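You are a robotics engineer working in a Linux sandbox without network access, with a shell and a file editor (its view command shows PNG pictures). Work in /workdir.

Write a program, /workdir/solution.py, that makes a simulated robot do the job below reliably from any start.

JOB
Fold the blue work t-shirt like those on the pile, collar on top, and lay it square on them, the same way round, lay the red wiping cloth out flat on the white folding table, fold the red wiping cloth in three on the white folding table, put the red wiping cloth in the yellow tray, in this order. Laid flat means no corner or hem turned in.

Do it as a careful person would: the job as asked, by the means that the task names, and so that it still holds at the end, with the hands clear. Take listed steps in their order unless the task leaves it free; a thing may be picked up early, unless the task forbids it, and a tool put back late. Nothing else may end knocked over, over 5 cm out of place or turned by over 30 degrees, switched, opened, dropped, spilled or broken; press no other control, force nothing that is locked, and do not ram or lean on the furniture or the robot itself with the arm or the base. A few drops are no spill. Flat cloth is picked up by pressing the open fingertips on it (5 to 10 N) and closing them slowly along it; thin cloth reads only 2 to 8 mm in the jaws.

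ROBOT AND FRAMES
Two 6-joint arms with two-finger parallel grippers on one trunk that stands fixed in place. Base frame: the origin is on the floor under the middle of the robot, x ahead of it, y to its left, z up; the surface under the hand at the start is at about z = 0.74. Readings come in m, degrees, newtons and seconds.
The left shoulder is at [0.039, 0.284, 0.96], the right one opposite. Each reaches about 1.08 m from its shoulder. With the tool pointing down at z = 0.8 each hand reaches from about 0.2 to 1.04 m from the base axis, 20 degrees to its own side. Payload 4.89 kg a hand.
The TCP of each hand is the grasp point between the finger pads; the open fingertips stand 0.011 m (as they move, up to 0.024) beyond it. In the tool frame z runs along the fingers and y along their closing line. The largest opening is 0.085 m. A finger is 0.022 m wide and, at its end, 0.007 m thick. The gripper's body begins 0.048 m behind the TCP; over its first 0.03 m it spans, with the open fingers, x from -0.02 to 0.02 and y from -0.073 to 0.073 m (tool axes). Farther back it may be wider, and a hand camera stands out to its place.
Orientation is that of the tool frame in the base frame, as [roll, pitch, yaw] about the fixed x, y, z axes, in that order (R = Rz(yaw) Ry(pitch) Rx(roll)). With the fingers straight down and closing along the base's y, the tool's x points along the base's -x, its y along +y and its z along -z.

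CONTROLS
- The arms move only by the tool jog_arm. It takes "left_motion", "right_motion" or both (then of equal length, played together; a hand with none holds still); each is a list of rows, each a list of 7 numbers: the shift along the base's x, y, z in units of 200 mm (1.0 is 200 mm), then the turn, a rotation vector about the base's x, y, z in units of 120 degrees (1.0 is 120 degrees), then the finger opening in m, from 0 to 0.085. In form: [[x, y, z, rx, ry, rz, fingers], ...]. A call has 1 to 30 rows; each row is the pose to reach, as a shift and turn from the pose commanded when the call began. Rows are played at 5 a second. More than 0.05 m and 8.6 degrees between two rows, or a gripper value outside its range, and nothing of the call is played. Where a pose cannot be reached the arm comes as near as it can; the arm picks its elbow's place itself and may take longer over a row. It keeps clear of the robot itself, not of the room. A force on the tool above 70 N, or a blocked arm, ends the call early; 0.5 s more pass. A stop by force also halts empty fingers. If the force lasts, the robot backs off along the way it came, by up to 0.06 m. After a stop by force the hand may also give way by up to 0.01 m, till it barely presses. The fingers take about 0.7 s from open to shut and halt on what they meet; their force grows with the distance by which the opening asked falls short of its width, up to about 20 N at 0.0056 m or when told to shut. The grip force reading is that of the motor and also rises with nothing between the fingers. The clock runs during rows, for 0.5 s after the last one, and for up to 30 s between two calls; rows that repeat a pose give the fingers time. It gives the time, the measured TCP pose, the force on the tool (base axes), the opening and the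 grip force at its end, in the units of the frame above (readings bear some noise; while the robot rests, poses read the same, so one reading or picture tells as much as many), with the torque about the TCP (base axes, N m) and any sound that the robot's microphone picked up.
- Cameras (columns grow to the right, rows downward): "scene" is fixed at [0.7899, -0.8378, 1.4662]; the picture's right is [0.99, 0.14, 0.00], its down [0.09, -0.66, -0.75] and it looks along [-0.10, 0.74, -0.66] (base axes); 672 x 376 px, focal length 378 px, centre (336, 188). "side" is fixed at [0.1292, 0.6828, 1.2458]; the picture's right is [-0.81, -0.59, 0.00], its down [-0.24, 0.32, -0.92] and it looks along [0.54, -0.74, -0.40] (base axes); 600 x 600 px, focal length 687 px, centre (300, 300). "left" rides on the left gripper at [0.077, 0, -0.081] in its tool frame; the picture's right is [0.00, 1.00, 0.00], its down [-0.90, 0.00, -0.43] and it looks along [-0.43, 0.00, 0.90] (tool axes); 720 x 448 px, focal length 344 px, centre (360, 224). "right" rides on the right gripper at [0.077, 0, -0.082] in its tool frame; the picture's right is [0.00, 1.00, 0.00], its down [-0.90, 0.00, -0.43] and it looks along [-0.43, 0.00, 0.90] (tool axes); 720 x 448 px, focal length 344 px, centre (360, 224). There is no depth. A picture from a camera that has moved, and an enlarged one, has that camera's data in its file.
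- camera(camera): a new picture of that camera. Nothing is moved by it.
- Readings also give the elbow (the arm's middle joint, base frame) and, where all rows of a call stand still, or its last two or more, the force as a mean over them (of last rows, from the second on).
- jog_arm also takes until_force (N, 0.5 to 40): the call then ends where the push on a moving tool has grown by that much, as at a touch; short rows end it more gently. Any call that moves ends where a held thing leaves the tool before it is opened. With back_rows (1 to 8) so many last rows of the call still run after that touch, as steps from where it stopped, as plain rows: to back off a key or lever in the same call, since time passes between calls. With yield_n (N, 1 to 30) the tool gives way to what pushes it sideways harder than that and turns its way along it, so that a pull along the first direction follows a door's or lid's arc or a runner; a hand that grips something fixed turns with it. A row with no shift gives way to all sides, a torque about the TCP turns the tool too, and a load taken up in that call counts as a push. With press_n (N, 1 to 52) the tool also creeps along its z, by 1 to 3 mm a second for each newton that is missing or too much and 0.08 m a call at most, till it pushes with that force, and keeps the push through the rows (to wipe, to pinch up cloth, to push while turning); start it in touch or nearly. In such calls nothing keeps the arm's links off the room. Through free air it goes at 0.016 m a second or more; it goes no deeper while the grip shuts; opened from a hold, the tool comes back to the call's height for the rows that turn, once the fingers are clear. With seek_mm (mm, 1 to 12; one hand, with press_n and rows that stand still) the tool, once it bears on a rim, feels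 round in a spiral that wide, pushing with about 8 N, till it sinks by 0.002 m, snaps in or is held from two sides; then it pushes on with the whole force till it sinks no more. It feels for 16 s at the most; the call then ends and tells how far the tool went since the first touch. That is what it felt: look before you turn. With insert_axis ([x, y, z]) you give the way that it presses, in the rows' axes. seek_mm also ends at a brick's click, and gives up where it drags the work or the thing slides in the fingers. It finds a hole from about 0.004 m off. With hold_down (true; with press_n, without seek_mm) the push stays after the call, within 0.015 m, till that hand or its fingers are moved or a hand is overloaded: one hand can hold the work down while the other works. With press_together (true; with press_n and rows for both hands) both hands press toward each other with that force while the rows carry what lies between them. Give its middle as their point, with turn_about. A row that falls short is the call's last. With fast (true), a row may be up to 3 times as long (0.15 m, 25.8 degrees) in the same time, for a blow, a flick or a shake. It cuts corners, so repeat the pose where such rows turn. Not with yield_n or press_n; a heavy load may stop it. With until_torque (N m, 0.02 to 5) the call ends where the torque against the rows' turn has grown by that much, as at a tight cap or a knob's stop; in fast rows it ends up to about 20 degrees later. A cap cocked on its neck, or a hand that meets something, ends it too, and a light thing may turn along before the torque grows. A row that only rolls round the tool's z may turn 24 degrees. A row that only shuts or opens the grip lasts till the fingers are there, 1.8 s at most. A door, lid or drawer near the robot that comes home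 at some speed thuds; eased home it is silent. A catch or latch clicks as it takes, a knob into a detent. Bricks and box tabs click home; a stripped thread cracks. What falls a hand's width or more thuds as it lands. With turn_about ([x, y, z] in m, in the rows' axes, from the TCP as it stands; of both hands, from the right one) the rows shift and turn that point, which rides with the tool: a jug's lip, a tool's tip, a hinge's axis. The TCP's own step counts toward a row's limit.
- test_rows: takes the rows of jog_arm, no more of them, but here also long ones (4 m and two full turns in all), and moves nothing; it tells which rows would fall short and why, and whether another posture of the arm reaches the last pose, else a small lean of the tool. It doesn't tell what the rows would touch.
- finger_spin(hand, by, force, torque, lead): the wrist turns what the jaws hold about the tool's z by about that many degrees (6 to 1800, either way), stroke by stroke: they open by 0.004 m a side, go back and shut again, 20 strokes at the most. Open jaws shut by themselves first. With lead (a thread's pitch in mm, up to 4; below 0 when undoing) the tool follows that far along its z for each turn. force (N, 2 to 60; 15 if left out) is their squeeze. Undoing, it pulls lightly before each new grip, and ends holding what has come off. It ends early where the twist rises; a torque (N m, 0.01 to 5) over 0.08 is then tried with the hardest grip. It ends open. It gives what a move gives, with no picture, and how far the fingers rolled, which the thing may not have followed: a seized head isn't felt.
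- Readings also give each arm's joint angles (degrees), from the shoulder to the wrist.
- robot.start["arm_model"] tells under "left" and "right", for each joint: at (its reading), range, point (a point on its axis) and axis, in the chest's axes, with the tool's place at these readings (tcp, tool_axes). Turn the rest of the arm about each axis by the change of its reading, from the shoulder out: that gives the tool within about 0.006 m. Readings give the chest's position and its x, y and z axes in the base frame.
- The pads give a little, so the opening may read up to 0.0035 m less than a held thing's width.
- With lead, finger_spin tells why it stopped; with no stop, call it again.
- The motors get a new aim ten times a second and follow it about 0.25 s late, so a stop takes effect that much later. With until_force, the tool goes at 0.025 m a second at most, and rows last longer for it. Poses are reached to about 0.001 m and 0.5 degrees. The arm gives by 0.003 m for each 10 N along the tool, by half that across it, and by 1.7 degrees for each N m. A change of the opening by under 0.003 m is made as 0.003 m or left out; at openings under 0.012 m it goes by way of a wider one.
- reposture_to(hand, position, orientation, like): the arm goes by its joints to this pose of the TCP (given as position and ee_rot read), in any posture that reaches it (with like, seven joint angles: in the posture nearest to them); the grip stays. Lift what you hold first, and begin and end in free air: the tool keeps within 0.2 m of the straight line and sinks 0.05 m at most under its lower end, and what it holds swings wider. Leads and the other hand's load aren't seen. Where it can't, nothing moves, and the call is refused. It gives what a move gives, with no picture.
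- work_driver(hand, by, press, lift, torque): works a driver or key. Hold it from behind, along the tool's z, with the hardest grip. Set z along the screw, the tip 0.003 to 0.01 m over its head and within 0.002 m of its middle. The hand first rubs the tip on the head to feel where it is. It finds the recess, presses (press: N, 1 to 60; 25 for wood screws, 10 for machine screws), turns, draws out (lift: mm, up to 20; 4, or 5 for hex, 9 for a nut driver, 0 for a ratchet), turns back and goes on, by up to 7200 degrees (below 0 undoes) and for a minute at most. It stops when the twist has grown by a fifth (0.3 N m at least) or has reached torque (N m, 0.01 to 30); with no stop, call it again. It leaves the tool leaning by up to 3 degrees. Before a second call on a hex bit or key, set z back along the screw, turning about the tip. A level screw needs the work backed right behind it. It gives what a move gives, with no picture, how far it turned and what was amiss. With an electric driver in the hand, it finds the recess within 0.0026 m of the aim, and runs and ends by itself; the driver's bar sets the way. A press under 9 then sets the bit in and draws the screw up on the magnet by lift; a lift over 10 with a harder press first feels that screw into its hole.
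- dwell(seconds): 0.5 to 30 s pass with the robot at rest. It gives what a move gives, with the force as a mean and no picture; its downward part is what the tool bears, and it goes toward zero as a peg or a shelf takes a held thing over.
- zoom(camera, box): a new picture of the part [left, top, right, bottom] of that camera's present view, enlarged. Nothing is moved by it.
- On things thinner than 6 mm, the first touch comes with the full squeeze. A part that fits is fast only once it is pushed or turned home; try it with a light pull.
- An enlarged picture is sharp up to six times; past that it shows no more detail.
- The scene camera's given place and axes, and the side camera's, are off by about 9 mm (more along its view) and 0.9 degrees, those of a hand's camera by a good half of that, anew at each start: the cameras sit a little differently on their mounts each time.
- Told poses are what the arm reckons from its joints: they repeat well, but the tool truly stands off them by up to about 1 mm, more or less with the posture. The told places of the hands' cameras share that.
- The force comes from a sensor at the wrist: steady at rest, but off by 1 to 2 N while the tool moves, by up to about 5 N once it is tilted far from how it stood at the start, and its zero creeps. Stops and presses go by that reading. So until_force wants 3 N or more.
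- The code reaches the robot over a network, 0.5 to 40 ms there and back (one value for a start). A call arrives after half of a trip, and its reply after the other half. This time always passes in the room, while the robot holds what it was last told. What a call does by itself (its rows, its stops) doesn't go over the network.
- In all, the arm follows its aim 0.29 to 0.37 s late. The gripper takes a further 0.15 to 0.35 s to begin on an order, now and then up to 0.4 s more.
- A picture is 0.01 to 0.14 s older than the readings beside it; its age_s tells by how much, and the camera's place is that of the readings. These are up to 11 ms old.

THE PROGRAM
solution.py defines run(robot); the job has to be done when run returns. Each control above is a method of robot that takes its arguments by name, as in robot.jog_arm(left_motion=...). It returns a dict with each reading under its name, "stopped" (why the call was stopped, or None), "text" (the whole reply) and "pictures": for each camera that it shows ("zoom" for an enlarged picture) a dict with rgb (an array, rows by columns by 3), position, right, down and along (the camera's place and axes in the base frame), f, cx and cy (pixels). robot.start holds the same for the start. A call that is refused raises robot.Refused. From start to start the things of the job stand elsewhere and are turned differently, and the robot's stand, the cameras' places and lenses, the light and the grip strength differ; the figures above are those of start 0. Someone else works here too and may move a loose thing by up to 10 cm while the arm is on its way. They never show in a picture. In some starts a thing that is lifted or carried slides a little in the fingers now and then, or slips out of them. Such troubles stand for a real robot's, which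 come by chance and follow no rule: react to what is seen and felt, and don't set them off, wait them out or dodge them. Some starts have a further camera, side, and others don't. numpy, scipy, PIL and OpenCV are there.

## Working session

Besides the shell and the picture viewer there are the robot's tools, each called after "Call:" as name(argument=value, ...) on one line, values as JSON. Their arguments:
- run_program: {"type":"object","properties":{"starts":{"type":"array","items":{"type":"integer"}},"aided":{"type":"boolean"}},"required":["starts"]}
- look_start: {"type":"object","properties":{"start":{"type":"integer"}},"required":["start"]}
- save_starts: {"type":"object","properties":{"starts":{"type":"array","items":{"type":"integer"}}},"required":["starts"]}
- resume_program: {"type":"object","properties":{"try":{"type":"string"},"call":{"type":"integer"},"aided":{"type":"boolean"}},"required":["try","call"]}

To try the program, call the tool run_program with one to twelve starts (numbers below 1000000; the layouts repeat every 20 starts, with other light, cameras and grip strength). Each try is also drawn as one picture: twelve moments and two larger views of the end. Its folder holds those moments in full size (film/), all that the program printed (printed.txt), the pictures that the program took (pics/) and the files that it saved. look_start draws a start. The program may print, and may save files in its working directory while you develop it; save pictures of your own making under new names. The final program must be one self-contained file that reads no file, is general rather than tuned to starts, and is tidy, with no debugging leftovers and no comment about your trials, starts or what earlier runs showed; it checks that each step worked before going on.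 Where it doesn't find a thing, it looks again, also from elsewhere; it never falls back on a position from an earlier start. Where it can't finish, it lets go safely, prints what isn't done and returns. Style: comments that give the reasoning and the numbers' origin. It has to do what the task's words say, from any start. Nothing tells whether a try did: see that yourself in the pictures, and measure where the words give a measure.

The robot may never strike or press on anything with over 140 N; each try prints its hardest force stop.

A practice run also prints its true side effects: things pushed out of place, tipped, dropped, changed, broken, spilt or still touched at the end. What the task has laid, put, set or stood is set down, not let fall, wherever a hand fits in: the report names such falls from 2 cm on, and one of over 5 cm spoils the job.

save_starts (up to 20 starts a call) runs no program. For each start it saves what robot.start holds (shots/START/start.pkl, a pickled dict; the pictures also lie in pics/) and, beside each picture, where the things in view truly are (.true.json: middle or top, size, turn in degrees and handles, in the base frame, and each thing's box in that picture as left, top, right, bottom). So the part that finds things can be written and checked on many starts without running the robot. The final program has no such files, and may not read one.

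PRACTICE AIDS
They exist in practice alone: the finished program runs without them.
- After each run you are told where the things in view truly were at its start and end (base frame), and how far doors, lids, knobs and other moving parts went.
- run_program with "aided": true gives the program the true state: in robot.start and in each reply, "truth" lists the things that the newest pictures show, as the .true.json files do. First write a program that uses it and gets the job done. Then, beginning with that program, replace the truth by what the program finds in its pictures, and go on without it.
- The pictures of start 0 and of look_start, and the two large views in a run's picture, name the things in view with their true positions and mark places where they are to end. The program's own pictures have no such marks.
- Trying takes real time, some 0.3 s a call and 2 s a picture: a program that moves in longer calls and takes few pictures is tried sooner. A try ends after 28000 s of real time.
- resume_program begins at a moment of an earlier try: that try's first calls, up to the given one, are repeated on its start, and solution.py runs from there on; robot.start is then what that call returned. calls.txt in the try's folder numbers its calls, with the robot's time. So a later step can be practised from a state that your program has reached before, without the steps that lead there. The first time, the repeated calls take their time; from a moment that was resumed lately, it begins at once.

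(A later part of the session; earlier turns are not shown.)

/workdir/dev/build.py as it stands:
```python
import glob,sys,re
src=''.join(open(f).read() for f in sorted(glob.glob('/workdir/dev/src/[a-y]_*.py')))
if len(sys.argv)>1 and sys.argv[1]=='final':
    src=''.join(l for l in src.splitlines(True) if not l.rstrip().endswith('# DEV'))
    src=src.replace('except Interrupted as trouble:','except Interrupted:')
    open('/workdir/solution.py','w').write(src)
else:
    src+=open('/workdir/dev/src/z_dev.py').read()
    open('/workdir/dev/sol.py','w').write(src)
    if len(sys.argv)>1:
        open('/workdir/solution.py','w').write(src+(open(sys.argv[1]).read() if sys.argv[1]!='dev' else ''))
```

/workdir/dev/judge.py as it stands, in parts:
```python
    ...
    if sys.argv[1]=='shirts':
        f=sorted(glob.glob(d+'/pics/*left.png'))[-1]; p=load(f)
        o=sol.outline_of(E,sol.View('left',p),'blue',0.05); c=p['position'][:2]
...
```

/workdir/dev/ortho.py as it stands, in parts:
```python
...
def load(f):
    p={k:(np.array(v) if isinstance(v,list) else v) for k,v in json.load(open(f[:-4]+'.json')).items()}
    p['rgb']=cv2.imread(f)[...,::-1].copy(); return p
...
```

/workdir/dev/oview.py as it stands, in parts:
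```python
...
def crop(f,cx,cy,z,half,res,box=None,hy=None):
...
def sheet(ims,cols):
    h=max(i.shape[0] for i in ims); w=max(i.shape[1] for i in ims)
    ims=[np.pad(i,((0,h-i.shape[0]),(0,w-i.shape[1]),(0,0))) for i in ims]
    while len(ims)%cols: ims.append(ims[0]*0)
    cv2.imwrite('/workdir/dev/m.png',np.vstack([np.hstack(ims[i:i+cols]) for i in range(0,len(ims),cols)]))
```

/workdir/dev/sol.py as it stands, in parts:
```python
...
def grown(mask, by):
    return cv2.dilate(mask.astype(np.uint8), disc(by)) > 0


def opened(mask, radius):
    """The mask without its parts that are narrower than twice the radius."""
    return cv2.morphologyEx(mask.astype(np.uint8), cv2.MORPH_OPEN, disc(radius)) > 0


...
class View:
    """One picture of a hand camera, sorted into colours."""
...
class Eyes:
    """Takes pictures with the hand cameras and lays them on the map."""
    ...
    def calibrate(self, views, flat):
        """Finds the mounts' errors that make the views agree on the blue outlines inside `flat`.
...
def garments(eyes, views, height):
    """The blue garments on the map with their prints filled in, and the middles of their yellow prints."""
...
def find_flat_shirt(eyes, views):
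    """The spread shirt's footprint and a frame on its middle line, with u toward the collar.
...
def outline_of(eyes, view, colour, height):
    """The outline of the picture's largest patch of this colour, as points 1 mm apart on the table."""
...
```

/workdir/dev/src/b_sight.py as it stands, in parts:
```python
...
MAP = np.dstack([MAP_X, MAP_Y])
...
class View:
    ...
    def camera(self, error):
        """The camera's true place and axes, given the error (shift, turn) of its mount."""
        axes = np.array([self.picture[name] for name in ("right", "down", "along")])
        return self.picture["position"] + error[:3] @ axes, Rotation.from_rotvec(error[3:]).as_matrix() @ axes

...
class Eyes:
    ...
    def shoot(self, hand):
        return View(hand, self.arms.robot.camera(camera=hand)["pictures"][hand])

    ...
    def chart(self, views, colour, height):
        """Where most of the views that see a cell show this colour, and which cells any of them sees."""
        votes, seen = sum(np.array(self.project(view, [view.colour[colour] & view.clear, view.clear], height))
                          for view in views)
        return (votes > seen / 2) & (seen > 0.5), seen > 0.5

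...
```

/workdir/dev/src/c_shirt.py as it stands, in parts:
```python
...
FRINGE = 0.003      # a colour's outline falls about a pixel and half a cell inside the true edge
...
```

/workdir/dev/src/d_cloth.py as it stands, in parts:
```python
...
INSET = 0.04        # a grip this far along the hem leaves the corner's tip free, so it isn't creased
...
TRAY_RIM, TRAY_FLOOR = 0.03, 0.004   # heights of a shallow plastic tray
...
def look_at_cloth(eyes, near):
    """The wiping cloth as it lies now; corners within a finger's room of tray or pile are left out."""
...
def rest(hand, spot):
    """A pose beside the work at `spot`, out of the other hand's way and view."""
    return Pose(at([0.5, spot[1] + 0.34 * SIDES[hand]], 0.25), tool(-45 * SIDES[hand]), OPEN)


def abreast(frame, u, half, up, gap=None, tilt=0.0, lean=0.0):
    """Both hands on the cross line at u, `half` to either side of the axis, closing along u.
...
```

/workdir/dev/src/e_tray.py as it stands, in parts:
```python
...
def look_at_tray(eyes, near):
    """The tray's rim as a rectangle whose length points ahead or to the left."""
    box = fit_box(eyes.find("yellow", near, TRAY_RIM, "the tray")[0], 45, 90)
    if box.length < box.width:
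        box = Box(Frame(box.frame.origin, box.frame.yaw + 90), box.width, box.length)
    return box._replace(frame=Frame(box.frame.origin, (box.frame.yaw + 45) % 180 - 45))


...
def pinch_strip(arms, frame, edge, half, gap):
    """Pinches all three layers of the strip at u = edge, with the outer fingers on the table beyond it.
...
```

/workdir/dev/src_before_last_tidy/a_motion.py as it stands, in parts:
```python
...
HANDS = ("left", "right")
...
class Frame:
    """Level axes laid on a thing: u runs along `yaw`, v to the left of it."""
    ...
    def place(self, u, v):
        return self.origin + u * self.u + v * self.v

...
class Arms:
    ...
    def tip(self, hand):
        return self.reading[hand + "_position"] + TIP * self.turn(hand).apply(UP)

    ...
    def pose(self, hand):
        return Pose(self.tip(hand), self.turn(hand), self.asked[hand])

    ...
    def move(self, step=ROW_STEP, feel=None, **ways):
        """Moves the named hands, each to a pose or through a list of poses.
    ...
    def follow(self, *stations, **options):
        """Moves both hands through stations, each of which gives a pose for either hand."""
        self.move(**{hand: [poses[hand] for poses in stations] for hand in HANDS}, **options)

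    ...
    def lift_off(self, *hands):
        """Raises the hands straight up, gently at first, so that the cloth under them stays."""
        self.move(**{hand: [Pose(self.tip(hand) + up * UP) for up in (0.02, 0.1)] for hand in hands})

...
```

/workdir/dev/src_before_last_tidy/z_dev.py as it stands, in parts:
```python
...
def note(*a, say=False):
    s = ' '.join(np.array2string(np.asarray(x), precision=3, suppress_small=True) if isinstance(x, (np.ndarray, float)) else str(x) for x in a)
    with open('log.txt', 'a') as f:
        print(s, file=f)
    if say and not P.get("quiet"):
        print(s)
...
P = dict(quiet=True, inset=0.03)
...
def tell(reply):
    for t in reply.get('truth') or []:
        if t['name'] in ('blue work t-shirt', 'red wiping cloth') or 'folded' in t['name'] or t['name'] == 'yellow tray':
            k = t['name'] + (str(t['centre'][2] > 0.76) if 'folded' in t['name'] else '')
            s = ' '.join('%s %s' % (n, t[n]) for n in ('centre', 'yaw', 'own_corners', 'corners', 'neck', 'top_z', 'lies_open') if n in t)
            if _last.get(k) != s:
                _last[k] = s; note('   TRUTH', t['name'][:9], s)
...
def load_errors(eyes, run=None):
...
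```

View /workdir/dev/m.png

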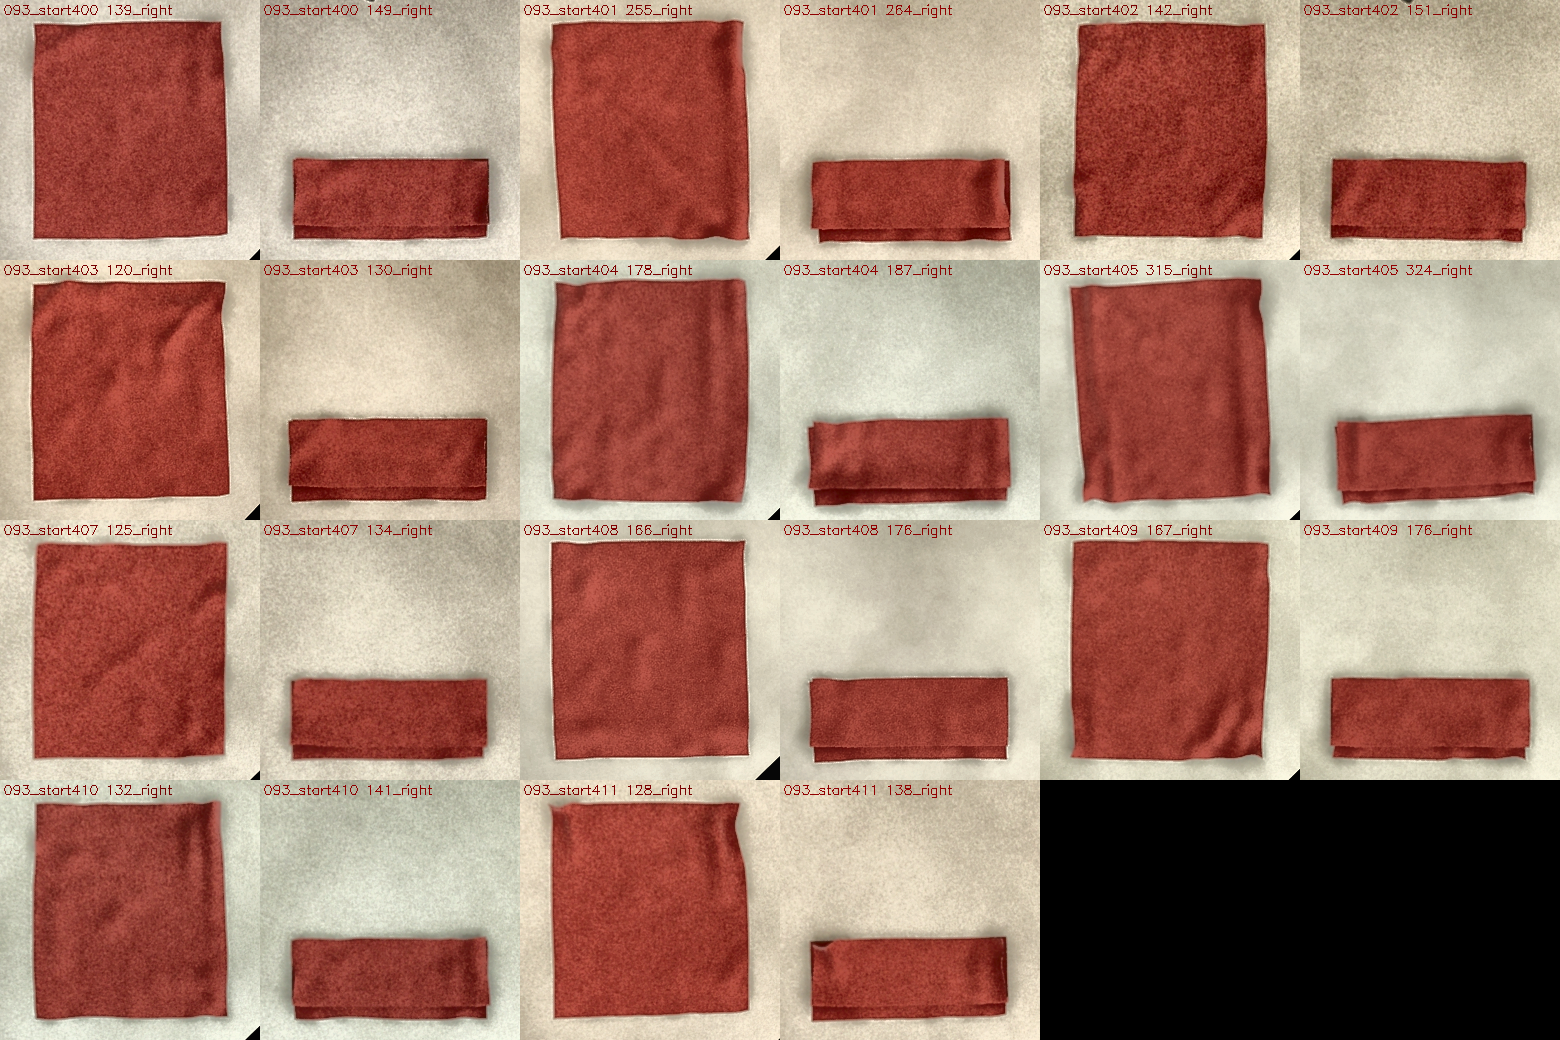

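```bash
cd /workdir/dev; python3 - <<'E'
import glob
from oview import *
import sol
class E: error={'left':np.zeros(6),'right':np.zeros(6)}
d='../runs/093_start406'
ims=[]
for f in sorted(glob.glob(d+'/pics/*right.png'))[6:]:
    p=load(f)
    try:
        o=sol.outline_of(E,sol.View('right',p),'red',0.003)
    except ValueError: continue
    c=(o.max(0)+o.min(0))/2
    print(f,p['position'].round(3),p['f'],round(cv2.contourArea(o.astype('f4')),4))
    ims.append(crop(f,*c,0.745,0.2,0.0013))
sheet(ims,5)
E
cat ../runs/093_start406/pics/000_right.json; cat ../runs/093_start406/calls.txt | sed -n 60,160p | cut -c1-110
```

```text
../runs/093_start406/pics/085_right.png [ 0.67  -0.351  1.272] 343.5 0.0059
../runs/093_start406/pics/087_right.png [ 0.49  -0.208  1.272] 343.5 0.0216
../runs/093_start406/pics/096_right.png [ 0.547 -0.052  1.272] 343.5 0.0284
../runs/093_start406/pics/098_right.png [0.483 0.022 1.273] 343.5 0.0284
../runs/093_start406/pics/112_right.png [ 0.506 -0.003  1.272] 343.5 0.0311
../runs/093_start406/pics/125_right.png [ 0.531 -0.03   1.272] 343.5 0.059
../runs/093_start406/pics/133_right.png [ 0.503 -0.     1.272] 343.5 0.069
../runs/093_start406/pics/144_right.png [0.497 0.008 1.272] 343.5 0.0693
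../runs/093_start406/pics/153_right.png [0.448 0.053 1.272] 343.5 0.0267
../runs/093_start406/pics/155_right.png [ 0.669 -0.349  1.272] 343.5 0.0047
../runs/093_start406/pics/163_right.png [ 0.638 -0.221  1.272] 343.5 0.0265
../runs/093_start406/pics/165_right.png [0.451 0.05  1.272] 343.5 0.0267
../runs/093_start406/pics/177_right.png [ 0.638 -0.221  1.272] 343.5 0.0244
../runs/093_start406/pics/185_right.png [ 0.668 -0.349  1.272] 343.5 0.0245
../runs/093_start406/pics/187_right.png [ 0.67  -0.351  1.272] 343.5 0.0244
{"position": [0.6185, -0.3234, 1.1359], "right": [-0.0013, 1.0, 0.0008], "down": [0.9025, 0.0009, 0.4305], "along": [0.4305, 0.0012, -0.9025], "f": 343.5, "cx": 360.0, "cy": 224.0, "age_s": 0.098}60 141.6 s jog_arm
61 144.3 s jog_arm
62 144.3 s camera
63 147.4 s jog_arm
64 147.4 s camera
65 149.7 s jog_arm
66 149.7 s camera
67 152.0 s jog_arm
68 156.9 s jog_arm
69 159.0 s jog_arm
70 163.9 s jog_arm
71 167.0 s jog_arm
72 170.1 s jog_arm
73 170.1 s camera
74 171.7 s jog_arm
75 171.8 s camera
76 174.7 s jog_arm
77 175.8 s jog_arm
78 179.3 s jog_arm
79 182.4 s jog_arm
80 183.6 s jog_arm
81 187.1 s jog_arm
82 189.8 s jog_arm
83 192.7 s jog_arm
84 195.1 s jog_arm
85 197.8 s jog_arm
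86 197.9 s camera
87 201.0 s jog_arm
88 202.1 s jog_arm
89 213.8 s jog_arm
90 216.3 s jog_arm
91 218.9 s jog_arm
92 222.5 s jog_arm
93 225.2 s jog_arm
94 227.7 s jog_arm
95 230.2 s jog_arm
96 232.9 s jog_arm
97 232.9 s camera
98 237.8 s jog_arm
99 238.9 s jog_arm
100 240.7 s jog_arm
101 242.6 s jog_arm
102 245.5 s jog_arm
103 249.3 s jog_arm
104 249.3 s camera
105 253.4 s jog_arm
106 254.5 s jog_arm
107 256.2 s jog_arm
108 259.9 s jog_arm
109 262.2 s jog_arm
110 265.1 s jog_arm
111 269.8 s jog_arm
112 271.1 s jog_arm
113 271.1 s camera
114 275.8 s jog_arm
115 276.9 s jog_arm
116 281.0 s jog_arm
117 284.1 s jog_arm
118 286.6 s jog_arm
119 288.7 s jog_arm
120 293.2 s jog_arm
121 293.3 s camera
122 296.8 s jog_arm
123 296.8 s camera
124 299.7 s jog_arm
125 301.6 s jog_arm
126 303.3 s jog_arm
127 305.6 s jog_arm
128 307.7 s jog_arm
129 310.2 s jog_arm
130 310.2 s camera
131 312.9 s jog_arm
132 313.0 s camera
133 318.6 s jog_arm
134 319.6 s jog_arm
135 330.4 s jog_arm
136 336.1 s jog_arm
137 339.2 s jog_arm
138 341.1 s jog_arm
139 342.4 s jog_arm
140 345.7 s jog_arm
141 348.2 s jog_arm
142 348.2 s camera
143 351.1 s jog_arm
144 353.0 s jog_arm
145 354.7 s jog_arm
146 357.0 s jog_arm
147 359.3 s jog_arm
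148 361.8 s jog_arm
149 361.9 s camera
150 363.1 s jog_arm
151 363.2 s camera
```

View /workdir/dev/m.png

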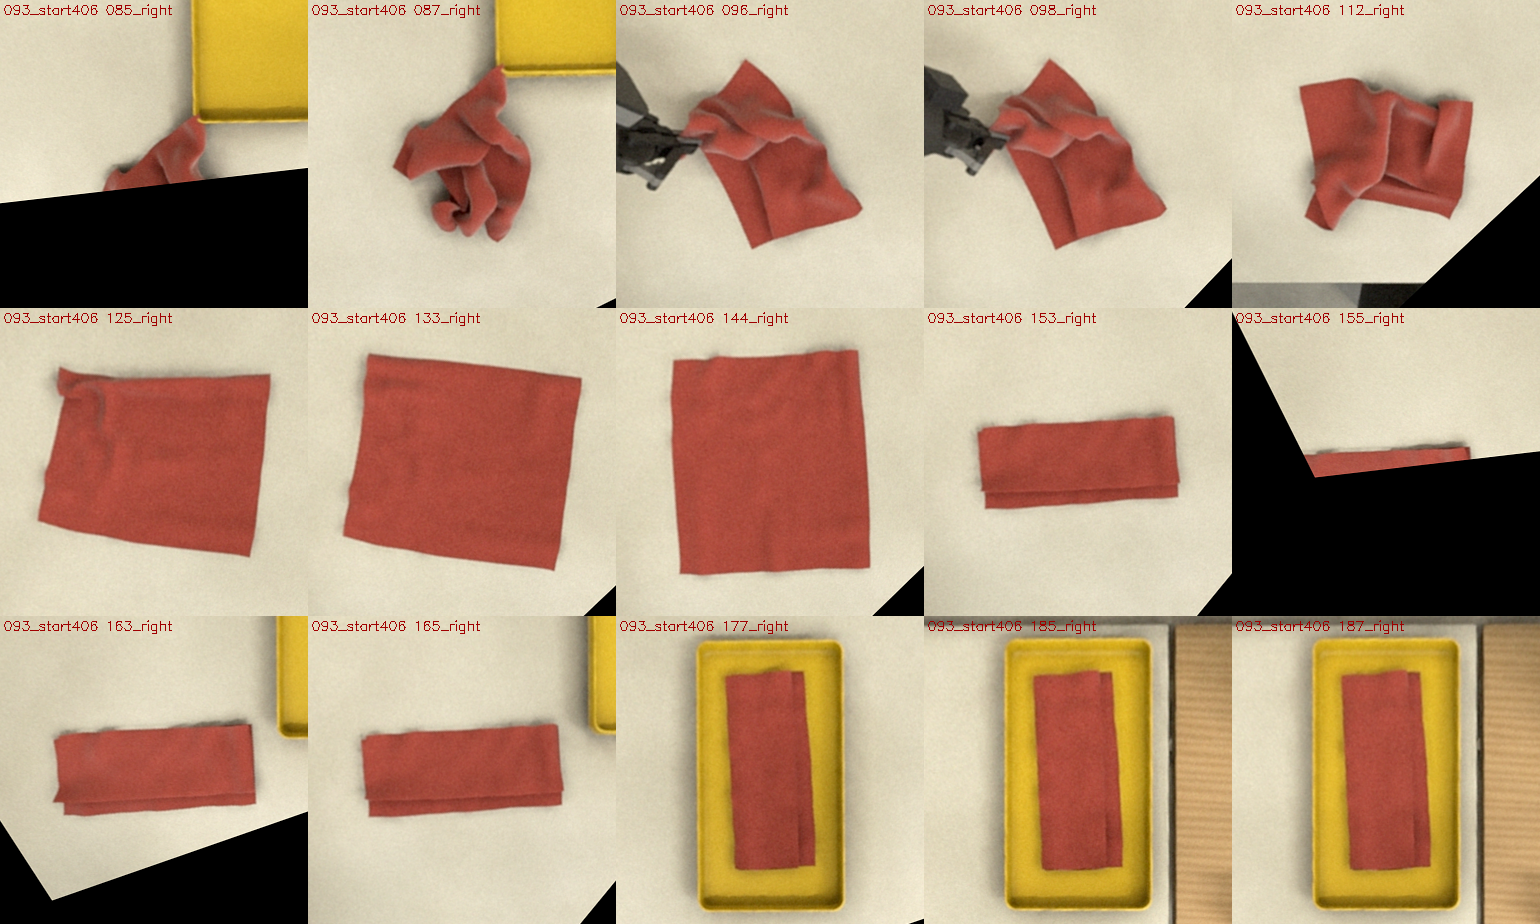

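```bash
cd /workdir/dev; for s in 402 404 407 410; do echo == $s; tail -24 ../runs/093_start$s/calls.txt | tr '\n' ';'; echo; done; ls ../runs/093_start407/film; ls; cat src/z_dev.py; cat src/e_tray.py | sed -n 60,125p
```

```text
== 402
128 291.0 s jog_arm;129 293.4 s jog_arm;130 293.4 s camera;131 296.1 s jog_arm;132 296.1 s camera;133 302.0 s jog_arm;134 303.0 s jog_arm;135 315.0 s jog_arm;136 320.6 s jog_arm;137 323.6 s jog_arm;138 325.4 s jog_arm;139 326.6 s jog_arm;140 330.5 s jog_arm;141 332.9 s jog_arm;142 332.9 s camera;143 335.7 s jog_arm;144 337.5 s jog_arm;145 338.9 s jog_arm;146 341.1 s jog_arm;147 343.1 s jog_arm;148 345.5 s jog_arm;149 345.5 s camera;150 346.6 s jog_arm;151 346.7 s camera;
== 404
158 356.1 s jog_arm;159 358.6 s jog_arm;160 358.6 s camera;161 361.2 s jog_arm;162 361.2 s camera;163 366.3 s jog_arm;164 367.4 s jog_arm;165 373.8 s jog_arm;166 379.5 s jog_arm;167 382.6 s jog_arm;168 384.5 s jog_arm;169 385.7 s jog_arm;170 389.2 s jog_arm;171 391.6 s jog_arm;172 391.6 s camera;173 394.5 s jog_arm;174 396.4 s jog_arm;175 398.1 s jog_arm;176 400.4 s jog_arm;177 402.4 s jog_arm;178 404.9 s jog_arm;179 404.9 s camera;180 406.2 s jog_arm;181 406.2 s camera;
== 407
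112 257.1 s jog_arm;113 259.6 s jog_arm;114 259.6 s camera;115 262.3 s jog_arm;116 262.3 s camera;117 267.3 s jog_arm;118 268.3 s jog_arm;119 275.2 s jog_arm;120 280.8 s jog_arm;121 283.8 s jog_arm;122 285.7 s jog_arm;123 286.9 s jog_arm;124 290.4 s jog_arm;125 292.8 s jog_arm;126 292.9 s camera;127 295.7 s jog_arm;128 297.5 s jog_arm;129 299.1 s jog_arm;130 300.9 s jog_arm;131 303.0 s jog_arm;132 305.4 s jog_arm;133 305.4 s camera;134 306.6 s jog_arm;135 306.6 s camera;
== 410
118 290.5 s jog_arm;119 292.9 s jog_arm;120 292.9 s camera;121 295.4 s jog_arm;122 295.4 s camera;123 300.2 s jog_arm;124 301.2 s jog_arm;125 311.8 s jog_arm;126 317.2 s jog_arm;127 320.2 s jog_arm;128 322.0 s jog_arm;129 323.2 s jog_arm;130 326.4 s jog_arm;131 328.8 s jog_arm;132 328.8 s camera;133 331.6 s jog_arm;134 333.4 s jog_arm;135 335.0 s jog_arm;136 337.4 s jog_arm;137 339.6 s jog_arm;138 342.1 s jog_arm;139 342.1 s camera;140 343.3 s jog_arm;141 343.3 s camera;
00_0s.png
01_21s.png
02_41s.png
03_59s.png
04_80s.png
05_98s.png
06_126s.png
07_154s.png
08_182s.png
09_215s.png
10_262s.png
11_307s.png
__pycache__
build.py
cl.py
cl.sh
e1.py
e10.py
e11.py
e12.py
e13.py
e14.py
e15.py
e16.py
e17.py
e18.py
e19.py
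e2.py
e3.py
e4.py
e4lib.py
e5.py
e6.py
e7.py
e8.py
e9.py
exp_fold1.py
final_candidate1.py
final_candidate2.py
final_candidate3.py
gain.py
judge.py
lays.py
lib.py
m.png
m0.png
m1.png
m2.png
m3.png
m_packs.png
meas.py
mont.py
ortho.py
oview.py
packs.py
pleat.py
raw.py
s1.py
scenes0.png
scenes1.png
seq.py
sides.png
slid.py
sol.py
src
src_bak1
src_bak2
src_bak3
src_bak4
src_bak5
src_bak6
src_bak7
src_before_last_tidy
sstrip.py
stk.py
strips.py
t_cal.py
t_col.py
t_corn.py
t_edge.py
t_hem.py
t_pair.py
t_pile.py
t_pleat.py
t_reach.py
t_tip.py
taut.py
tips.pkl
traytrack.py
v_carry.py
var
zfold.py
zp.py


import time as _time
_T = [_time.time()]
def note(*a, say=False):
    s = ' '.join(np.array2string(np.asarray(x), precision=3, suppress_small=True) if isinstance(x, (np.ndarray, float)) else str(x) for x in a)
    with open('log.txt', 'a') as f:
        print(s, file=f)
    if say and not P.get("quiet"):
        print(s)
def trace(arms, part, feel):
    r = arms.reading; t = _time.time()
    extra = r['text'].split('chest axes')[1].split('\n', 1)[1:]
    note('%5.1f real %3.0f rows %2d' % (r['clock'], t - _T[0], len(next(iter(part.values()))) - 1),
         *['%s %s err %.3f F %s gap %.4f' % (h[0], arms.tip(h).round(3), np.linalg.norm(arms.tip(h) - p[-1].tip), r[h + '_wrist_force'], r[h + '_finger_gap']) for h, p in part.items()],
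         feel or '', r['stopped'] or '', extra or '')
    _T[0] = t
P = dict(quiet=True, inset=0.03)
_last = {}
def tell(reply):
    for t in reply.get('truth') or []:
        if t['name'] in ('blue work t-shirt', 'red wiping cloth') or 'folded' in t['name'] or t['name'] == 'yellow tray':
            k = t['name'] + (str(t['centre'][2] > 0.76) if 'folded' in t['name'] else '')
            s = ' '.join('%s %s' % (n, t[n]) for n in ('centre', 'yaw', 'own_corners', 'corners', 'neck', 'top_z', 'lies_open') if n in t)
            if _last.get(k) != s:
                _last[k] = s; note('   TRUTH', t['name'][:9], s)
def variant():
    import os
    for k in range(100):
        try: os.mkdir('/workdir/dev/var/%d' % k); return k
        except FileExistsError: pass
def load_errors(eyes, run=None):
    import glob, os
    start = os.getcwd().split('_')[-1]
    for d in sorted(glob.glob("/workdir/runs/*_%s" % start), reverse=True):
        try:
            e = eval([l for l in open(d + '/log.txt') if l.startswith('errors')][-1][7:])
            if any(e['left']): eyes.error = {h: np.array(x) for h, x in e.items()}; return
        except Exception: pass
    print('no calibration')
def shove(arms):
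    t = [t for t in arms.robot.start['truth'] if t['name'] == 'blue work t-shirt'][0]['centre']
    tx, ty = t[0] - 0.013, t[1] + 0.002
    g = touching(at((tx, ty), 0.006), tool(-45), 0.06)
    arms.move(left=from_above(g), right=RIGHT_REST); arms.pinch(left=g)
    x = min(tx + 0.2, 0.82)
    arms.move(left=[Pose(at((tx, ty + 0.1), 0.42), tool(0, 30)), Pose(at((x, ty + 0.4), 0.42), tool(0, 40)), Pose(at((x, ty + 0.4), 0.1), tool(0, 10)), Pose(gap=OPEN), Pose(), Pose(), Pose(at((0.55, ty + 0.3), 0.25), tool())])
    return tx, ty
def guarded(f):
    def run(robot):
        arms = Arms(robot); eyes = Eyes(arms)
        try: f(arms, eyes)
        except Exception as e:
            import traceback; print(' | '.join('%s:%d' % (x.name, x.lineno) for x in traceback.extract_tb(e.__traceback__)[1:]), repr(e))
        note('errors', repr({h: list(map(float, e.round(5))) for h, e in eyes.error.items()}))
    return run
    # The left hand's reach sets the limits: 0.68 m ahead beside the strip, 0.1 m right of the middle beyond it.
    if tray.frame.yaw < 45:
        return np.array([min(tray.frame.origin[0], 0.68), strip.frame.origin[1] - clear[1]])
    return np.array([strip.frame.origin[0] + clear[0], -0.1])


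def pinch_strip(arms, frame, edge, half, gap):
    """Pinches all three layers of the strip at u = edge, with the outer fingers on the table beyond it.

    Those fingers push the lower crease up with the top layer. So that they don't ride over it, the
    hands shut in five stages and tilt ever more: the inner fingers stand 2.5 mm higher, on the layers.
    """
    closing = {hand: [] for hand in HANDS}
    for left_open in np.linspace(gap, 0, 6)[1:]:
        for hand, pose in abreast(frame, edge, half, 0, tilt=np.degrees(0.0025 / (left_open + 2 * FINGER))).items():
            closing[hand] += [Pose(turn=pose.turn), Pose(gap=left_open)]
    # Three layers, doubled, read 6 to 10 mm; the top one alone reads 4 mm at most.
    arms.pinch_from_above(closing, 0.0045, **abreast(frame, edge, half, 0.008, gap, tilt=2))
    note('gaps', arms.gap('left'), arms.gap('right'), say=True)  # DEV


def lay_in_tray(arms, strip, tray):
    """Lifts the strip by its far edge, lets it hang and draws it out along the tray's floor."""
    frame, half, gap = strip.frame, strip.width / 2 - INSET, 0.065
    depth = strip.length + 2 * FRINGE
    edge = depth / 2 + 0.006 - gap / 2   # the outer fingers come down 6 mm off the strip
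    pinch_strip(arms, frame, edge, half, gap)
    turned = tray.frame.yaw < 45
    goal = Frame(tray.frame.origin, tray.frame.yaw + (90 if turned else -90))
    goal = Frame(goal.place(-0.016, 0), goal.yaw)   # the ridge in the fingers unfolds by that much

    def station(place, u, up, gap=None):
        # One behind the other, the hands lean apart to let the arms pass.
        return abreast(place, u, half + 0.001, up, gap, lean=8 * turned)

    way = [Frame(frame.origin + share * (goal.origin - frame.origin), frame.yaw + share * (goal.yaw - frame.yaw))
           for share in (0.25, 0.5, 0.75, 1)]
    # It is carried 0.02 m clear of the rim, and its lower edge is set down where it is to stay.
    start, hanging = -depth / 2 + 0.015, depth + 0.006 - gap + TRAY_FLOOR
    arms.follow(station(frame, edge - 0.02, 0.04), station(frame, -0.03, depth + 0.04),
                *[station(place, start, depth + TRAY_RIM + 0.02) for place in way], step=0.03)
    note('gaps', arms.gap('left'), arms.gap('right'), say=True)  # DEV
    arms.follow(station(goal, start, hanging + 0.02), station(goal, start + 0.025, hanging - 0.005),
                station(goal, edge - 0.01, 0.03 + TRAY_FLOOR), station(goal, edge, 0.012 + TRAY_FLOOR), step=0.02)
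    # The fingers ease outward as they open, just above the floor, so that the ridge spreads again.
    arms.follow(*[station(goal, edge + 0.015 * share, 0.012 + TRAY_FLOOR, gap * share)
                  for share in np.linspace(0.25, 1, 6)])
    arms.lift_off(*HANDS)


def is_inside(cloth, tray):
    """Whether all of the cloth lies within the tray's rim."""
    u, v = tray.frame.local(MAP[cloth.mask])
    return abs(u).max() < tray.length / 2 and abs(v).max() < tray.width / 2


def put_in_tray(arms, eyes, strip, tray, spot):
    """Only both hands keep the fold, and the left one can't reach the tray: so it is slid near, then back."""
    tray = look_at_tray(eyes, tray.frame.origin)
    home = tray.frame.origin
    tray = slide_tray(arms, eyes, tray, dock_for(tray, strip))
    try:
        lay_in_tray(arms, look_at_cloth(eyes, strip.frame.origin).box, tray)
    except Interrupted as trouble:
        note('trouble', trouble, say=True)  # DEV
        arms.let_go()
```

View /workdir/runs/093_start407/film.png

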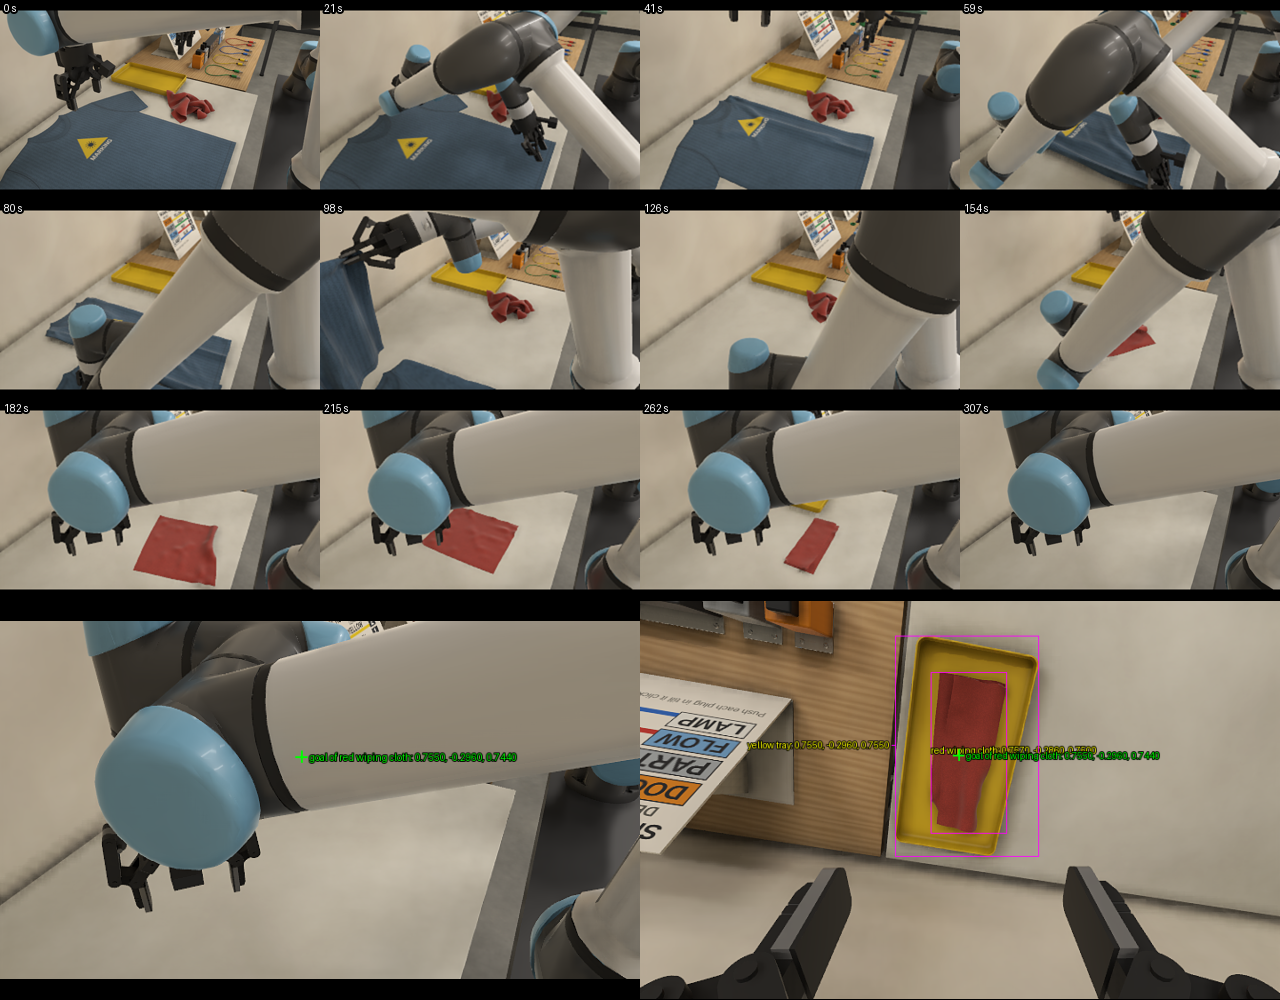

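```bash
cd /workdir/dev; python3 build.py; cat > recal.py <<'E'
"""recal.py RUN...: recompute the calibration from a run's survey pictures and leave it in log.txt"""
import sys,glob; sys.path.insert(0,'/workdir/dev')
from oview import *
import sol,os
from sol import *
os.chdir('/tmp')
for d in sys.argv[1:]:
    fs=[f for f in sorted(glob.glob(d+'/pics/*.png')) if f.endswith(('left.png','right.png')) and '/000_' not in f][:6]
    views=[View(f[:-4].split('_')[-1],load(f)) for f in fs]
    eyes=Eyes(None)
    found=find_flat_shirt(eyes,views)
    others = opened(garments(eyes, views, 0.002)[0] & ~grown(found[0], 0.01), 0.02)
    eyes.calibrate(views, grown(found[0], 0.03) & ~grown(others, 0.04))
    open(d+'/log.txt','a').write('errors '+repr({h: list(map(float, e.round(5))) for h, e in eyes.error.items()})+'\n')
    print(d,{h:e.round(4) for h,e in eyes.error.items()})
E
ls -d /workdir/runs/093_* | xargs -P 6 -n 2 python3 recal.py; cat e19.py; cat v_carry.py | head -60; nproc
```

```text
/workdir/runs/093_start406 {'left': array([-0.0018, -0.0038,  0.0004,  0.0048,  0.0072,  0.0005]), 'right': array([ 0.001 , -0.004 , -0.0213,  0.0021, -0.0059, -0.0072])}
/workdir/runs/093_start407 {'left': array([-0.0057, -0.0028,  0.0007,  0.0047, -0.0062,  0.004 ]), 'right': array([ 0.0043, -0.007 , -0.0022,  0.0118,  0.0126, -0.0068])}
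/workdir/runs/093_start410 {'left': array([ 0.0032, -0.0075, -0.0003,  0.0025,  0.0046,  0.0028]), 'right': array([-0.0011, -0.0003,  0.0001,  0.0059,  0.0017,  0.0018])}
/workdir/runs/093_start411 {'left': array([-0.0023, -0.003 ,  0.0073,  0.0016, -0.0079,  0.0048]), 'right': array([ 0.0016, -0.0084, -0.0022, -0.0086,  0.0016, -0.0049])}
/workdir/runs/093_start402 {'left': array([ 0.0011, -0.0045,  0.0011, -0.0032,  0.0022,  0.0015]), 'right': array([-0.003 , -0.0003, -0.004 ,  0.0021,  0.0035, -0.0082])}
/workdir/runs/093_start403 {'left': array([ 0.0061, -0.0055, -0.0045,  0.0037, -0.004 , -0.0027]), 'right': array([-0.0003,  0.0037,  0.0031, -0.0077, -0.0003, -0.0114])}
/workdir/runs/093_start408 {'left': array([-0.002 ,  0.0009, -0.0093,  0.0059, -0.0078,  0.0053]), 'right': array([ 0.001 ,  0.002 ,  0.0047,  0.0093,  0.0072, -0.0105])}
/workdir/runs/093_start409 {'left': array([-0.0018,  0.    ,  0.0065, -0.0025,  0.0147,  0.    ]), 'right': array([ 0.0009, -0.0035,  0.0054, -0.0034,  0.0062, -0.0011])}
/workdir/runs/093_start404 {'left': array([ 0.0065, -0.0001, -0.0038, -0.0063, -0.007 , -0.0036]), 'right': array([-0.0011, -0.0004,  0.0103,  0.0007,  0.0021, -0.0135])}
/workdir/runs/093_start405 {'left': array([ 0.0007, -0.0018, -0.005 ,  0.0092,  0.0034,  0.0109]), 'right': array([ 0.0027, -0.0016,  0.0052,  0.0011,  0.0019,  0.0012])}
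/workdir/runs/093_start400 {'left': array([-0.0043, -0.0049, -0.0113,  0.0017,  0.0046,  0.0066]), 'right': array([-0.0019,  0.0019, -0.0004,  0.0056, -0.0076, -0.0019])}
/workdir/runs/093_start401 {'left': array([ 0.0013, -0.002 ,  0.0035,  0.0096, -0.0015, -0.0113]), 'right': array([ 0.0009,  0.0028,  0.0041, -0.0017, -0.0034, -0.0097])}

@guarded
def run(arms, eyes):
    load_errors(eyes)
    tx,ty=shove(arms)
    spot = np.array([max(0.55,tx-0.067), np.clip(0,ty-0.15,ty+0.05)])
    done = set()
    P.update(rounds=9, redo=1, again=True)
    tidy_cloth(arms, eyes, np.array([tx-0.12, ty-0.37]), np.array([tx+0.16, ty-0.53]), spot, done)
    print(len(done))
import sys,glob; sys.path.insert(0,'/workdir/dev')
from oview import *
import cv2, numpy as np
rows=[]
for r in sys.argv[1:]:
    d=glob.glob('/workdir/runs/%s_*'%r)[0]
    fs=sorted(glob.glob(d+'/pics/*right.png')); zs=glob.glob(d+'/pics/*zoom.png')
    z=cv2.resize(cv2.imread(zs[0]),(300,236)) if zs else np.zeros((236,300,3),np.uint8)
    a=crop(fs[-1],0.615,0,0.745,0.1,0.0011,hy=0.165)[:,:300]
    rows.append(np.vstack([z,np.pad(a,((0,0),(0,300-a.shape[1]),(0,0)))]))
cv2.imwrite('/workdir/dev/m.png',np.hstack(rows))
2
```

```bash
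cd /workdir/dev; cat > e20.py <<'E'

def snap(arms, tag):
    r = arms.reading
    note(tag, 'gaps', arms.gap('left'), arms.gap('right'), arms.tip('left'), arms.tip('right'), say=True)
    cl = [t for t in (r.get('truth') or []) if t['name'] == 'red wiping cloth']
    p = arms.robot.camera(camera='right')
    tell(p)

@guarded
def run(arms, eyes):
    P['quiet'] = False
    load_errors(eyes)
    view = eyes.shoot('right')
    strip = look_at_cloth(eyes, MAP[eyes.chart([view], 'red', 0.003)[0]].mean(axis=0)).box
    here = arms.pose('right')
    tray = look_at_tray(eyes, strip.frame.origin + [0.2, -0.27])
    arms.move(right=here)
    note('strip', strip.frame.origin, strip.frame.yaw, strip.length, strip.width, 'tray', tray.frame.origin, tray.frame.yaw, say=True)
    frame, half, gap = strip.frame, strip.width / 2 - INSET, 0.065
    depth = strip.length + 2 * FRINGE
    edge = depth / 2 + 0.006 - gap / 2
    pinch_strip(arms, frame, edge, half, gap)
    snap(arms, 'pinched')
    turned = tray.frame.yaw < 45
    goal = Frame(tray.frame.origin, tray.frame.yaw + (90 if turned else -90))
    goal = Frame(goal.place(-0.016, 0), goal.yaw)
    def station(place, u, up, gap=None):
        return abreast(place, u, half + 0.001, up, gap, lean=8 * turned)
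    way = [Frame(frame.origin + share * (goal.origin - frame.origin), frame.yaw + share * (goal.yaw - frame.yaw)) for share in (0.25, 0.5, 0.75, 1)]
    start, hanging = -depth / 2 + 0.015, depth + 0.006 - gap + TRAY_FLOOR
    arms.follow(station(frame, edge - 0.02, 0.04), station(frame, -0.03, depth + 0.04), *[station(place, start, depth + TRAY_RIM + 0.02) for place in way], step=0.03)
    snap(arms, 'over'); arms.robot.camera(camera='scene')
    for k, s in enumerate((station(goal, start, hanging + 0.02), station(goal, start + 0.025, hanging - 0.005), station(goal, edge - 0.01, 0.03 + TRAY_FLOOR), station(goal, edge, 0.012 + TRAY_FLOOR))):
        arms.follow(s, step=0.02)
        snap(arms, 's%d' % k)
    arms.follow(*[station(goal, edge + 0.015 * share, 0.012 + TRAY_FLOOR, gap * share) for share in np.linspace(0.25, 1, 6)])
    snap(arms, 'open')
    arms.lift_off(*HANDS)
    arms.move(left=rest('left', strip.frame.origin))
    look_at_cloth(eyes, tray.frame.origin)
E
python3 build.py e20.py
```

```text
(no output)
```

Call:
resume_program(try="093_start407", call=116, aided=true)

```text
start 407: the program ran to its end; ended at 305 s after 27 calls; force stops 0; side effects: none; picture: runs/094_start407/film.png
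truly, at the start (base frame, m): blue work t-shirt middle [0.618, 0.21, 0.742], its own corners (two of the hem, then the upper outer ends) [[0.251, 0.459, 0.742], [0.251, -0.039, 0.742], [0.8, -0.152, 0.741], [0.8, 0.572, 0.741]], the middle of its top edge [0.932, 0.21, 0.742], 100% lying open; red wiping cloth middle [0.482, -0.16, 0.757], its own corners [[0.422, -0.105, 0.741], [0.376, -0.196, 0.741], [0.614, -0.207, 0.773], [0.478, -0.05, 0.741]], 33% lying open; white folding table top [0.605, 0.212, 0.74], turned 90.0 degrees; wiper tray top [0.755, -0.295, 0.744], turned -90.0 degrees; yellow tray middle [0.755, -0.295, 0.755], turned -90.0 degrees
truly, at the end (base frame, m): blue work t-shirt middle [0.405, 0.65, 0.793], its own corners (two of the hem, then the upper outer ends) [[0.541, 0.768, 0.781], [0.551, 0.625, 0.791], [0.473, 0.666, 0.785], [0.472, 0.669, 0.795]], the middle of its top edge [0.576, 0.667, 0.781], 28% lying open; red wiping cloth middle [0.678, -0.19, 0.747], its own corners [[0.813, -0.147, 0.745], [0.557, -0.142, 0.757], [0.545, -0.253, 0.745], [0.806, -0.245, 0.745]], 39% lying open; white folding table top [0.605, 0.212, 0.74], turned 90.0 degrees; wiper tray top [0.679, -0.197, 0.744], turned -90.0 degrees; folded blue t-shirt middle [0.425, 0.644, 0.769], turned -84.0 degrees; folded blue t-shirt middle [0.43, 0.649, 0.75], turned -86.0 degrees; yellow tray middle [0.679, -0.197, 0.755], turned -90.0 degrees
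cloth [0.457 0.063] area 0.0286 box -0.5 0.111 0.268 fill 0.96 shade 0 corners 1.1 1.3 1.5
strip [0.457 0.063] -0.5 0.111 0.268 tray [ 0.68  -0.197] 0.
gaps 0.008 0.008
pinched gaps 0.008 0.008 [0.491 0.157 0.741] [ 0.489 -0.031  0.742]
over gaps 0.007 0.006 [ 0.584 -0.257  0.903] [ 0.774 -0.257  0.904]
s0 gaps 0.007 0.006 [ 0.584 -0.256  0.822] [ 0.774 -0.256  0.822]
s1 gaps 0.007 0.006 [ 0.586 -0.233  0.797] [ 0.776 -0.231  0.797]
s2 gaps 0.007 0.006 [ 0.585 -0.191  0.774] [ 0.775 -0.19   0.774]
s3 gaps 0.007 0.007 [ 0.585 -0.18   0.756] [ 0.776 -0.181  0.758]
open gaps 0.066 0.065 [ 0.585 -0.166  0.749] [ 0.775 -0.167  0.749]
cloth [ 0.68  -0.196] area 0.0267 box 0. 0.266 0.106 fill 0.948 shade 0 corners
```

```bash
cd /workdir/runs/094_start407; ls pics; cat log.txt | cut -c1-260 | grep -v "blue work\|folded" | tail -32; python3 - <<'E'
import cv2,glob,numpy as np
fs=sorted(glob.glob('pics/*right.png'))[-8:]+sorted(glob.glob('pics/*scene.png'))[-1:]
ims=[cv2.resize(cv2.imread(f),(520,324)) for f in fs]
for im,f in zip(ims,fs): cv2.putText(im,f[5:],(3,14),0,0.5,(0,0,200),1)
cv2.imwrite('/workdir/dev/m.png',np.vstack([np.hstack(ims[i:i+3]) for i in range(0,9,3)]))
E
```

```text
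148_right.json
148_right.png
149_right.json
149_right.png
151_right.json
151_right.png
153_right.json
153_right.png
159_right.json
159_right.png
161_right.json
161_right.png
162_scene.json
162_scene.png
164_right.json
164_right.png
166_right.json
166_right.png
168_right.json
168_right.png
170_right.json
170_right.png
172_right.json
172_right.png
176_right.json
176_right.png
strip [0.457 0.063] -0.5 0.111 0.268 tray [ 0.68  -0.197] 0.
273.3 real   4 rows 21 l [0.489 0.156 0.771] err 0.000 F [0.3, -0.2, 0.0] gap 0.0655 r [ 0.488 -0.031  0.771] err 0.001 F [-0.4, 0.0, 0.1] gap 0.0655   
274.3 real   1 rows  2 l [0.489 0.157 0.741] err 0.000 F [0.5, -0.2, 0.3] gap 0.0655 r [ 0.488 -0.032  0.741] err 0.001 F [0.2, 0.3, 0.1] gap 0.0655   
284.4 real  46 rows 15 l [0.491 0.157 0.741] err 0.002 F [1.6, -0.9, 6.9] gap 0.0076 r [ 0.489 -0.031  0.742] err 0.001 F [0.3, 2.5, 7.0] gap 0.0081 {'press_n': 7, 'insert_axis': [0, 0, -1]}  
gaps 0.008 0.008
pinched gaps 0.008 0.008 [0.491 0.157 0.741] [ 0.489 -0.031  0.742]
   TRUTH red wipin centre [0.475, 0.064, 0.747] own_corners [[0.501, -0.068, 0.747], [0.509, 0.18, 0.75], [0.423, 0.196, 0.741], [0.422, -0.066, 0.741]] corners [[0.423, 0.196, 0.741], [0.422, -0.066, 0.741], [0.501, -0.068, 0.747], [0.503, 0.188, 0.765]] top_
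   TRUTH yellow tr centre [0.679, -0.197, 0.755] yaw -90.0
289.9 real  25 rows 24 l [ 0.584 -0.257  0.903] err 0.004 F [2.5, 0.6, -0.3] gap 0.0067 r [ 0.774 -0.257  0.904] err 0.003 F [-2.7, 0.2, -0.4] gap 0.0064   
over gaps 0.007 0.006 [ 0.584 -0.257  0.903] [ 0.774 -0.257  0.904]
   TRUTH red wipin centre [0.678, -0.258, 0.89] own_corners [[0.813, -0.251, 0.906], [0.558, -0.242, 0.913], [0.55, -0.262, 0.822], [0.804, -0.239, 0.831]] corners [[0.547, -0.25, 0.902], [0.551, -0.277, 0.869], [0.808, -0.278, 0.884], [0.804, -0.239, 0.831]] 
291.9 real   9 rows  5 l [ 0.584 -0.256  0.822] err 0.001 F [3.3, 0.5, -0.2] gap 0.0067 r [ 0.774 -0.256  0.822] err 0.001 F [-2.7, 0.2, 0.1] gap 0.0064   
s0 gaps 0.007 0.006 [ 0.584 -0.256  0.822] [ 0.774 -0.256  0.822]
   TRUTH red wipin centre [0.679, -0.257, 0.809] own_corners [[0.813, -0.25, 0.824], [0.558, -0.242, 0.832], [0.552, -0.26, 0.745], [0.804, -0.236, 0.75]] corners [[0.547, -0.249, 0.82], [0.551, -0.274, 0.787], [0.809, -0.276, 0.802], [0.804, -0.236, 0.75]] to
293.0 real   5 rows  2 l [ 0.586 -0.233  0.797] err 0.001 F [2.8, -0.2, -0.2] gap 0.0067 r [ 0.776 -0.231  0.797] err 0.001 F [-2.7, -0.2, -0.4] gap 0.0064   
s1 gaps 0.007 0.006 [ 0.586 -0.233  0.797] [ 0.776 -0.231  0.797]
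   TRUTH red wipin centre [0.68, -0.233, 0.786] own_corners [[0.814, -0.225, 0.799], [0.559, -0.218, 0.807], [0.547, -0.252, 0.745], [0.808, -0.245, 0.745]] corners [[0.545, -0.219, 0.756], [0.547, -0.252, 0.745], [0.81, -0.25, 0.775], [0.809, -0.218, 0.76]] t
294.2 real   7 rows  3 l [ 0.585 -0.191  0.774] err 0.000 F [3.3, -0.6, -0.3] gap 0.0067 r [ 0.775 -0.19   0.774] err 0.001 F [-3.3, -0.4, 0.0] gap 0.0064   
s2 gaps 0.007 0.006 [ 0.585 -0.191  0.774] [ 0.775 -0.19   0.774]
   TRUTH red wipin centre [0.679, -0.201, 0.767] own_corners [[0.814, -0.184, 0.776], [0.558, -0.176, 0.785], [0.546, -0.249, 0.745], [0.807, -0.241, 0.745]] corners [[0.548, -0.184, 0.773], [0.546, -0.249, 0.745], [0.807, -0.241, 0.745], [0.814, -0.184, 0.776
295.3 real   7 rows  2 l [ 0.585 -0.18   0.756] err 0.001 F [3.4, -0.5, 0.1] gap 0.0067 r [ 0.776 -0.181  0.758] err 0.002 F [-4.1, 0.3, 5.6] gap 0.0067   
s3 gaps 0.007 0.007 [ 0.585 -0.18   0.756] [ 0.776 -0.181  0.758]
   TRUTH red wipin centre [0.68, -0.195, 0.757] own_corners [[0.814, -0.174, 0.761], [0.559, -0.166, 0.766], [0.551, -0.253, 0.745], [0.808, -0.241, 0.745]] corners [[0.549, -0.173, 0.755], [0.551, -0.253, 0.745], [0.808, -0.241, 0.745], [0.814, -0.174, 0.761]
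297.1 real   8 rows  6 l [ 0.585 -0.166  0.749] err 0.001 F [0.3, 0.0, -0.3] gap 0.0655 r [ 0.775 -0.167  0.749] err 0.002 F [0.1, 0.1, -0.4] gap 0.0652   
open gaps 0.066 0.065 [ 0.585 -0.166  0.749] [ 0.775 -0.167  0.749]
   TRUTH red wipin centre [0.678, -0.19, 0.747] own_corners [[0.813, -0.147, 0.745], [0.557, -0.142, 0.757], [0.545, -0.253, 0.745], [0.806, -0.245, 0.745]] corners [[0.547, -0.145, 0.746], [0.545, -0.253, 0.745], [0.806, -0.245, 0.745], [0.813, -0.147, 0.745]
298.4 real   3 rows  3 l [ 0.585 -0.166  0.85 ] err 0.000 F [0.4, 0.0, -0.8] gap 0.0655 r [ 0.774 -0.167  0.848] err 0.001 F [0.0, 0.2, -0.3] gap 0.0652   
302.4 real   4 rows 14 l [0.5   0.402 0.99 ] err 0.001 F [0.2, -0.2, -0.4] gap 0.0851   
304.9 real   2 rows  9 r [ 0.684 -0.196  1.161] err 0.001 F [-0.5, -0.2, -0.1] gap 0.0832   
cloth [ 0.68  -0.196] area 0.0267 box 0. 0.266 0.106 fill 0.948 shade 0 corners
blunt
errors {'left': [-0.00568, -0.0028, 0.00067, 0.00468, -0.00625, 0.00404], 'right': [0.0043, -0.00698, -0.00217, 0.01178, 0.01259, -0.00678]}
```

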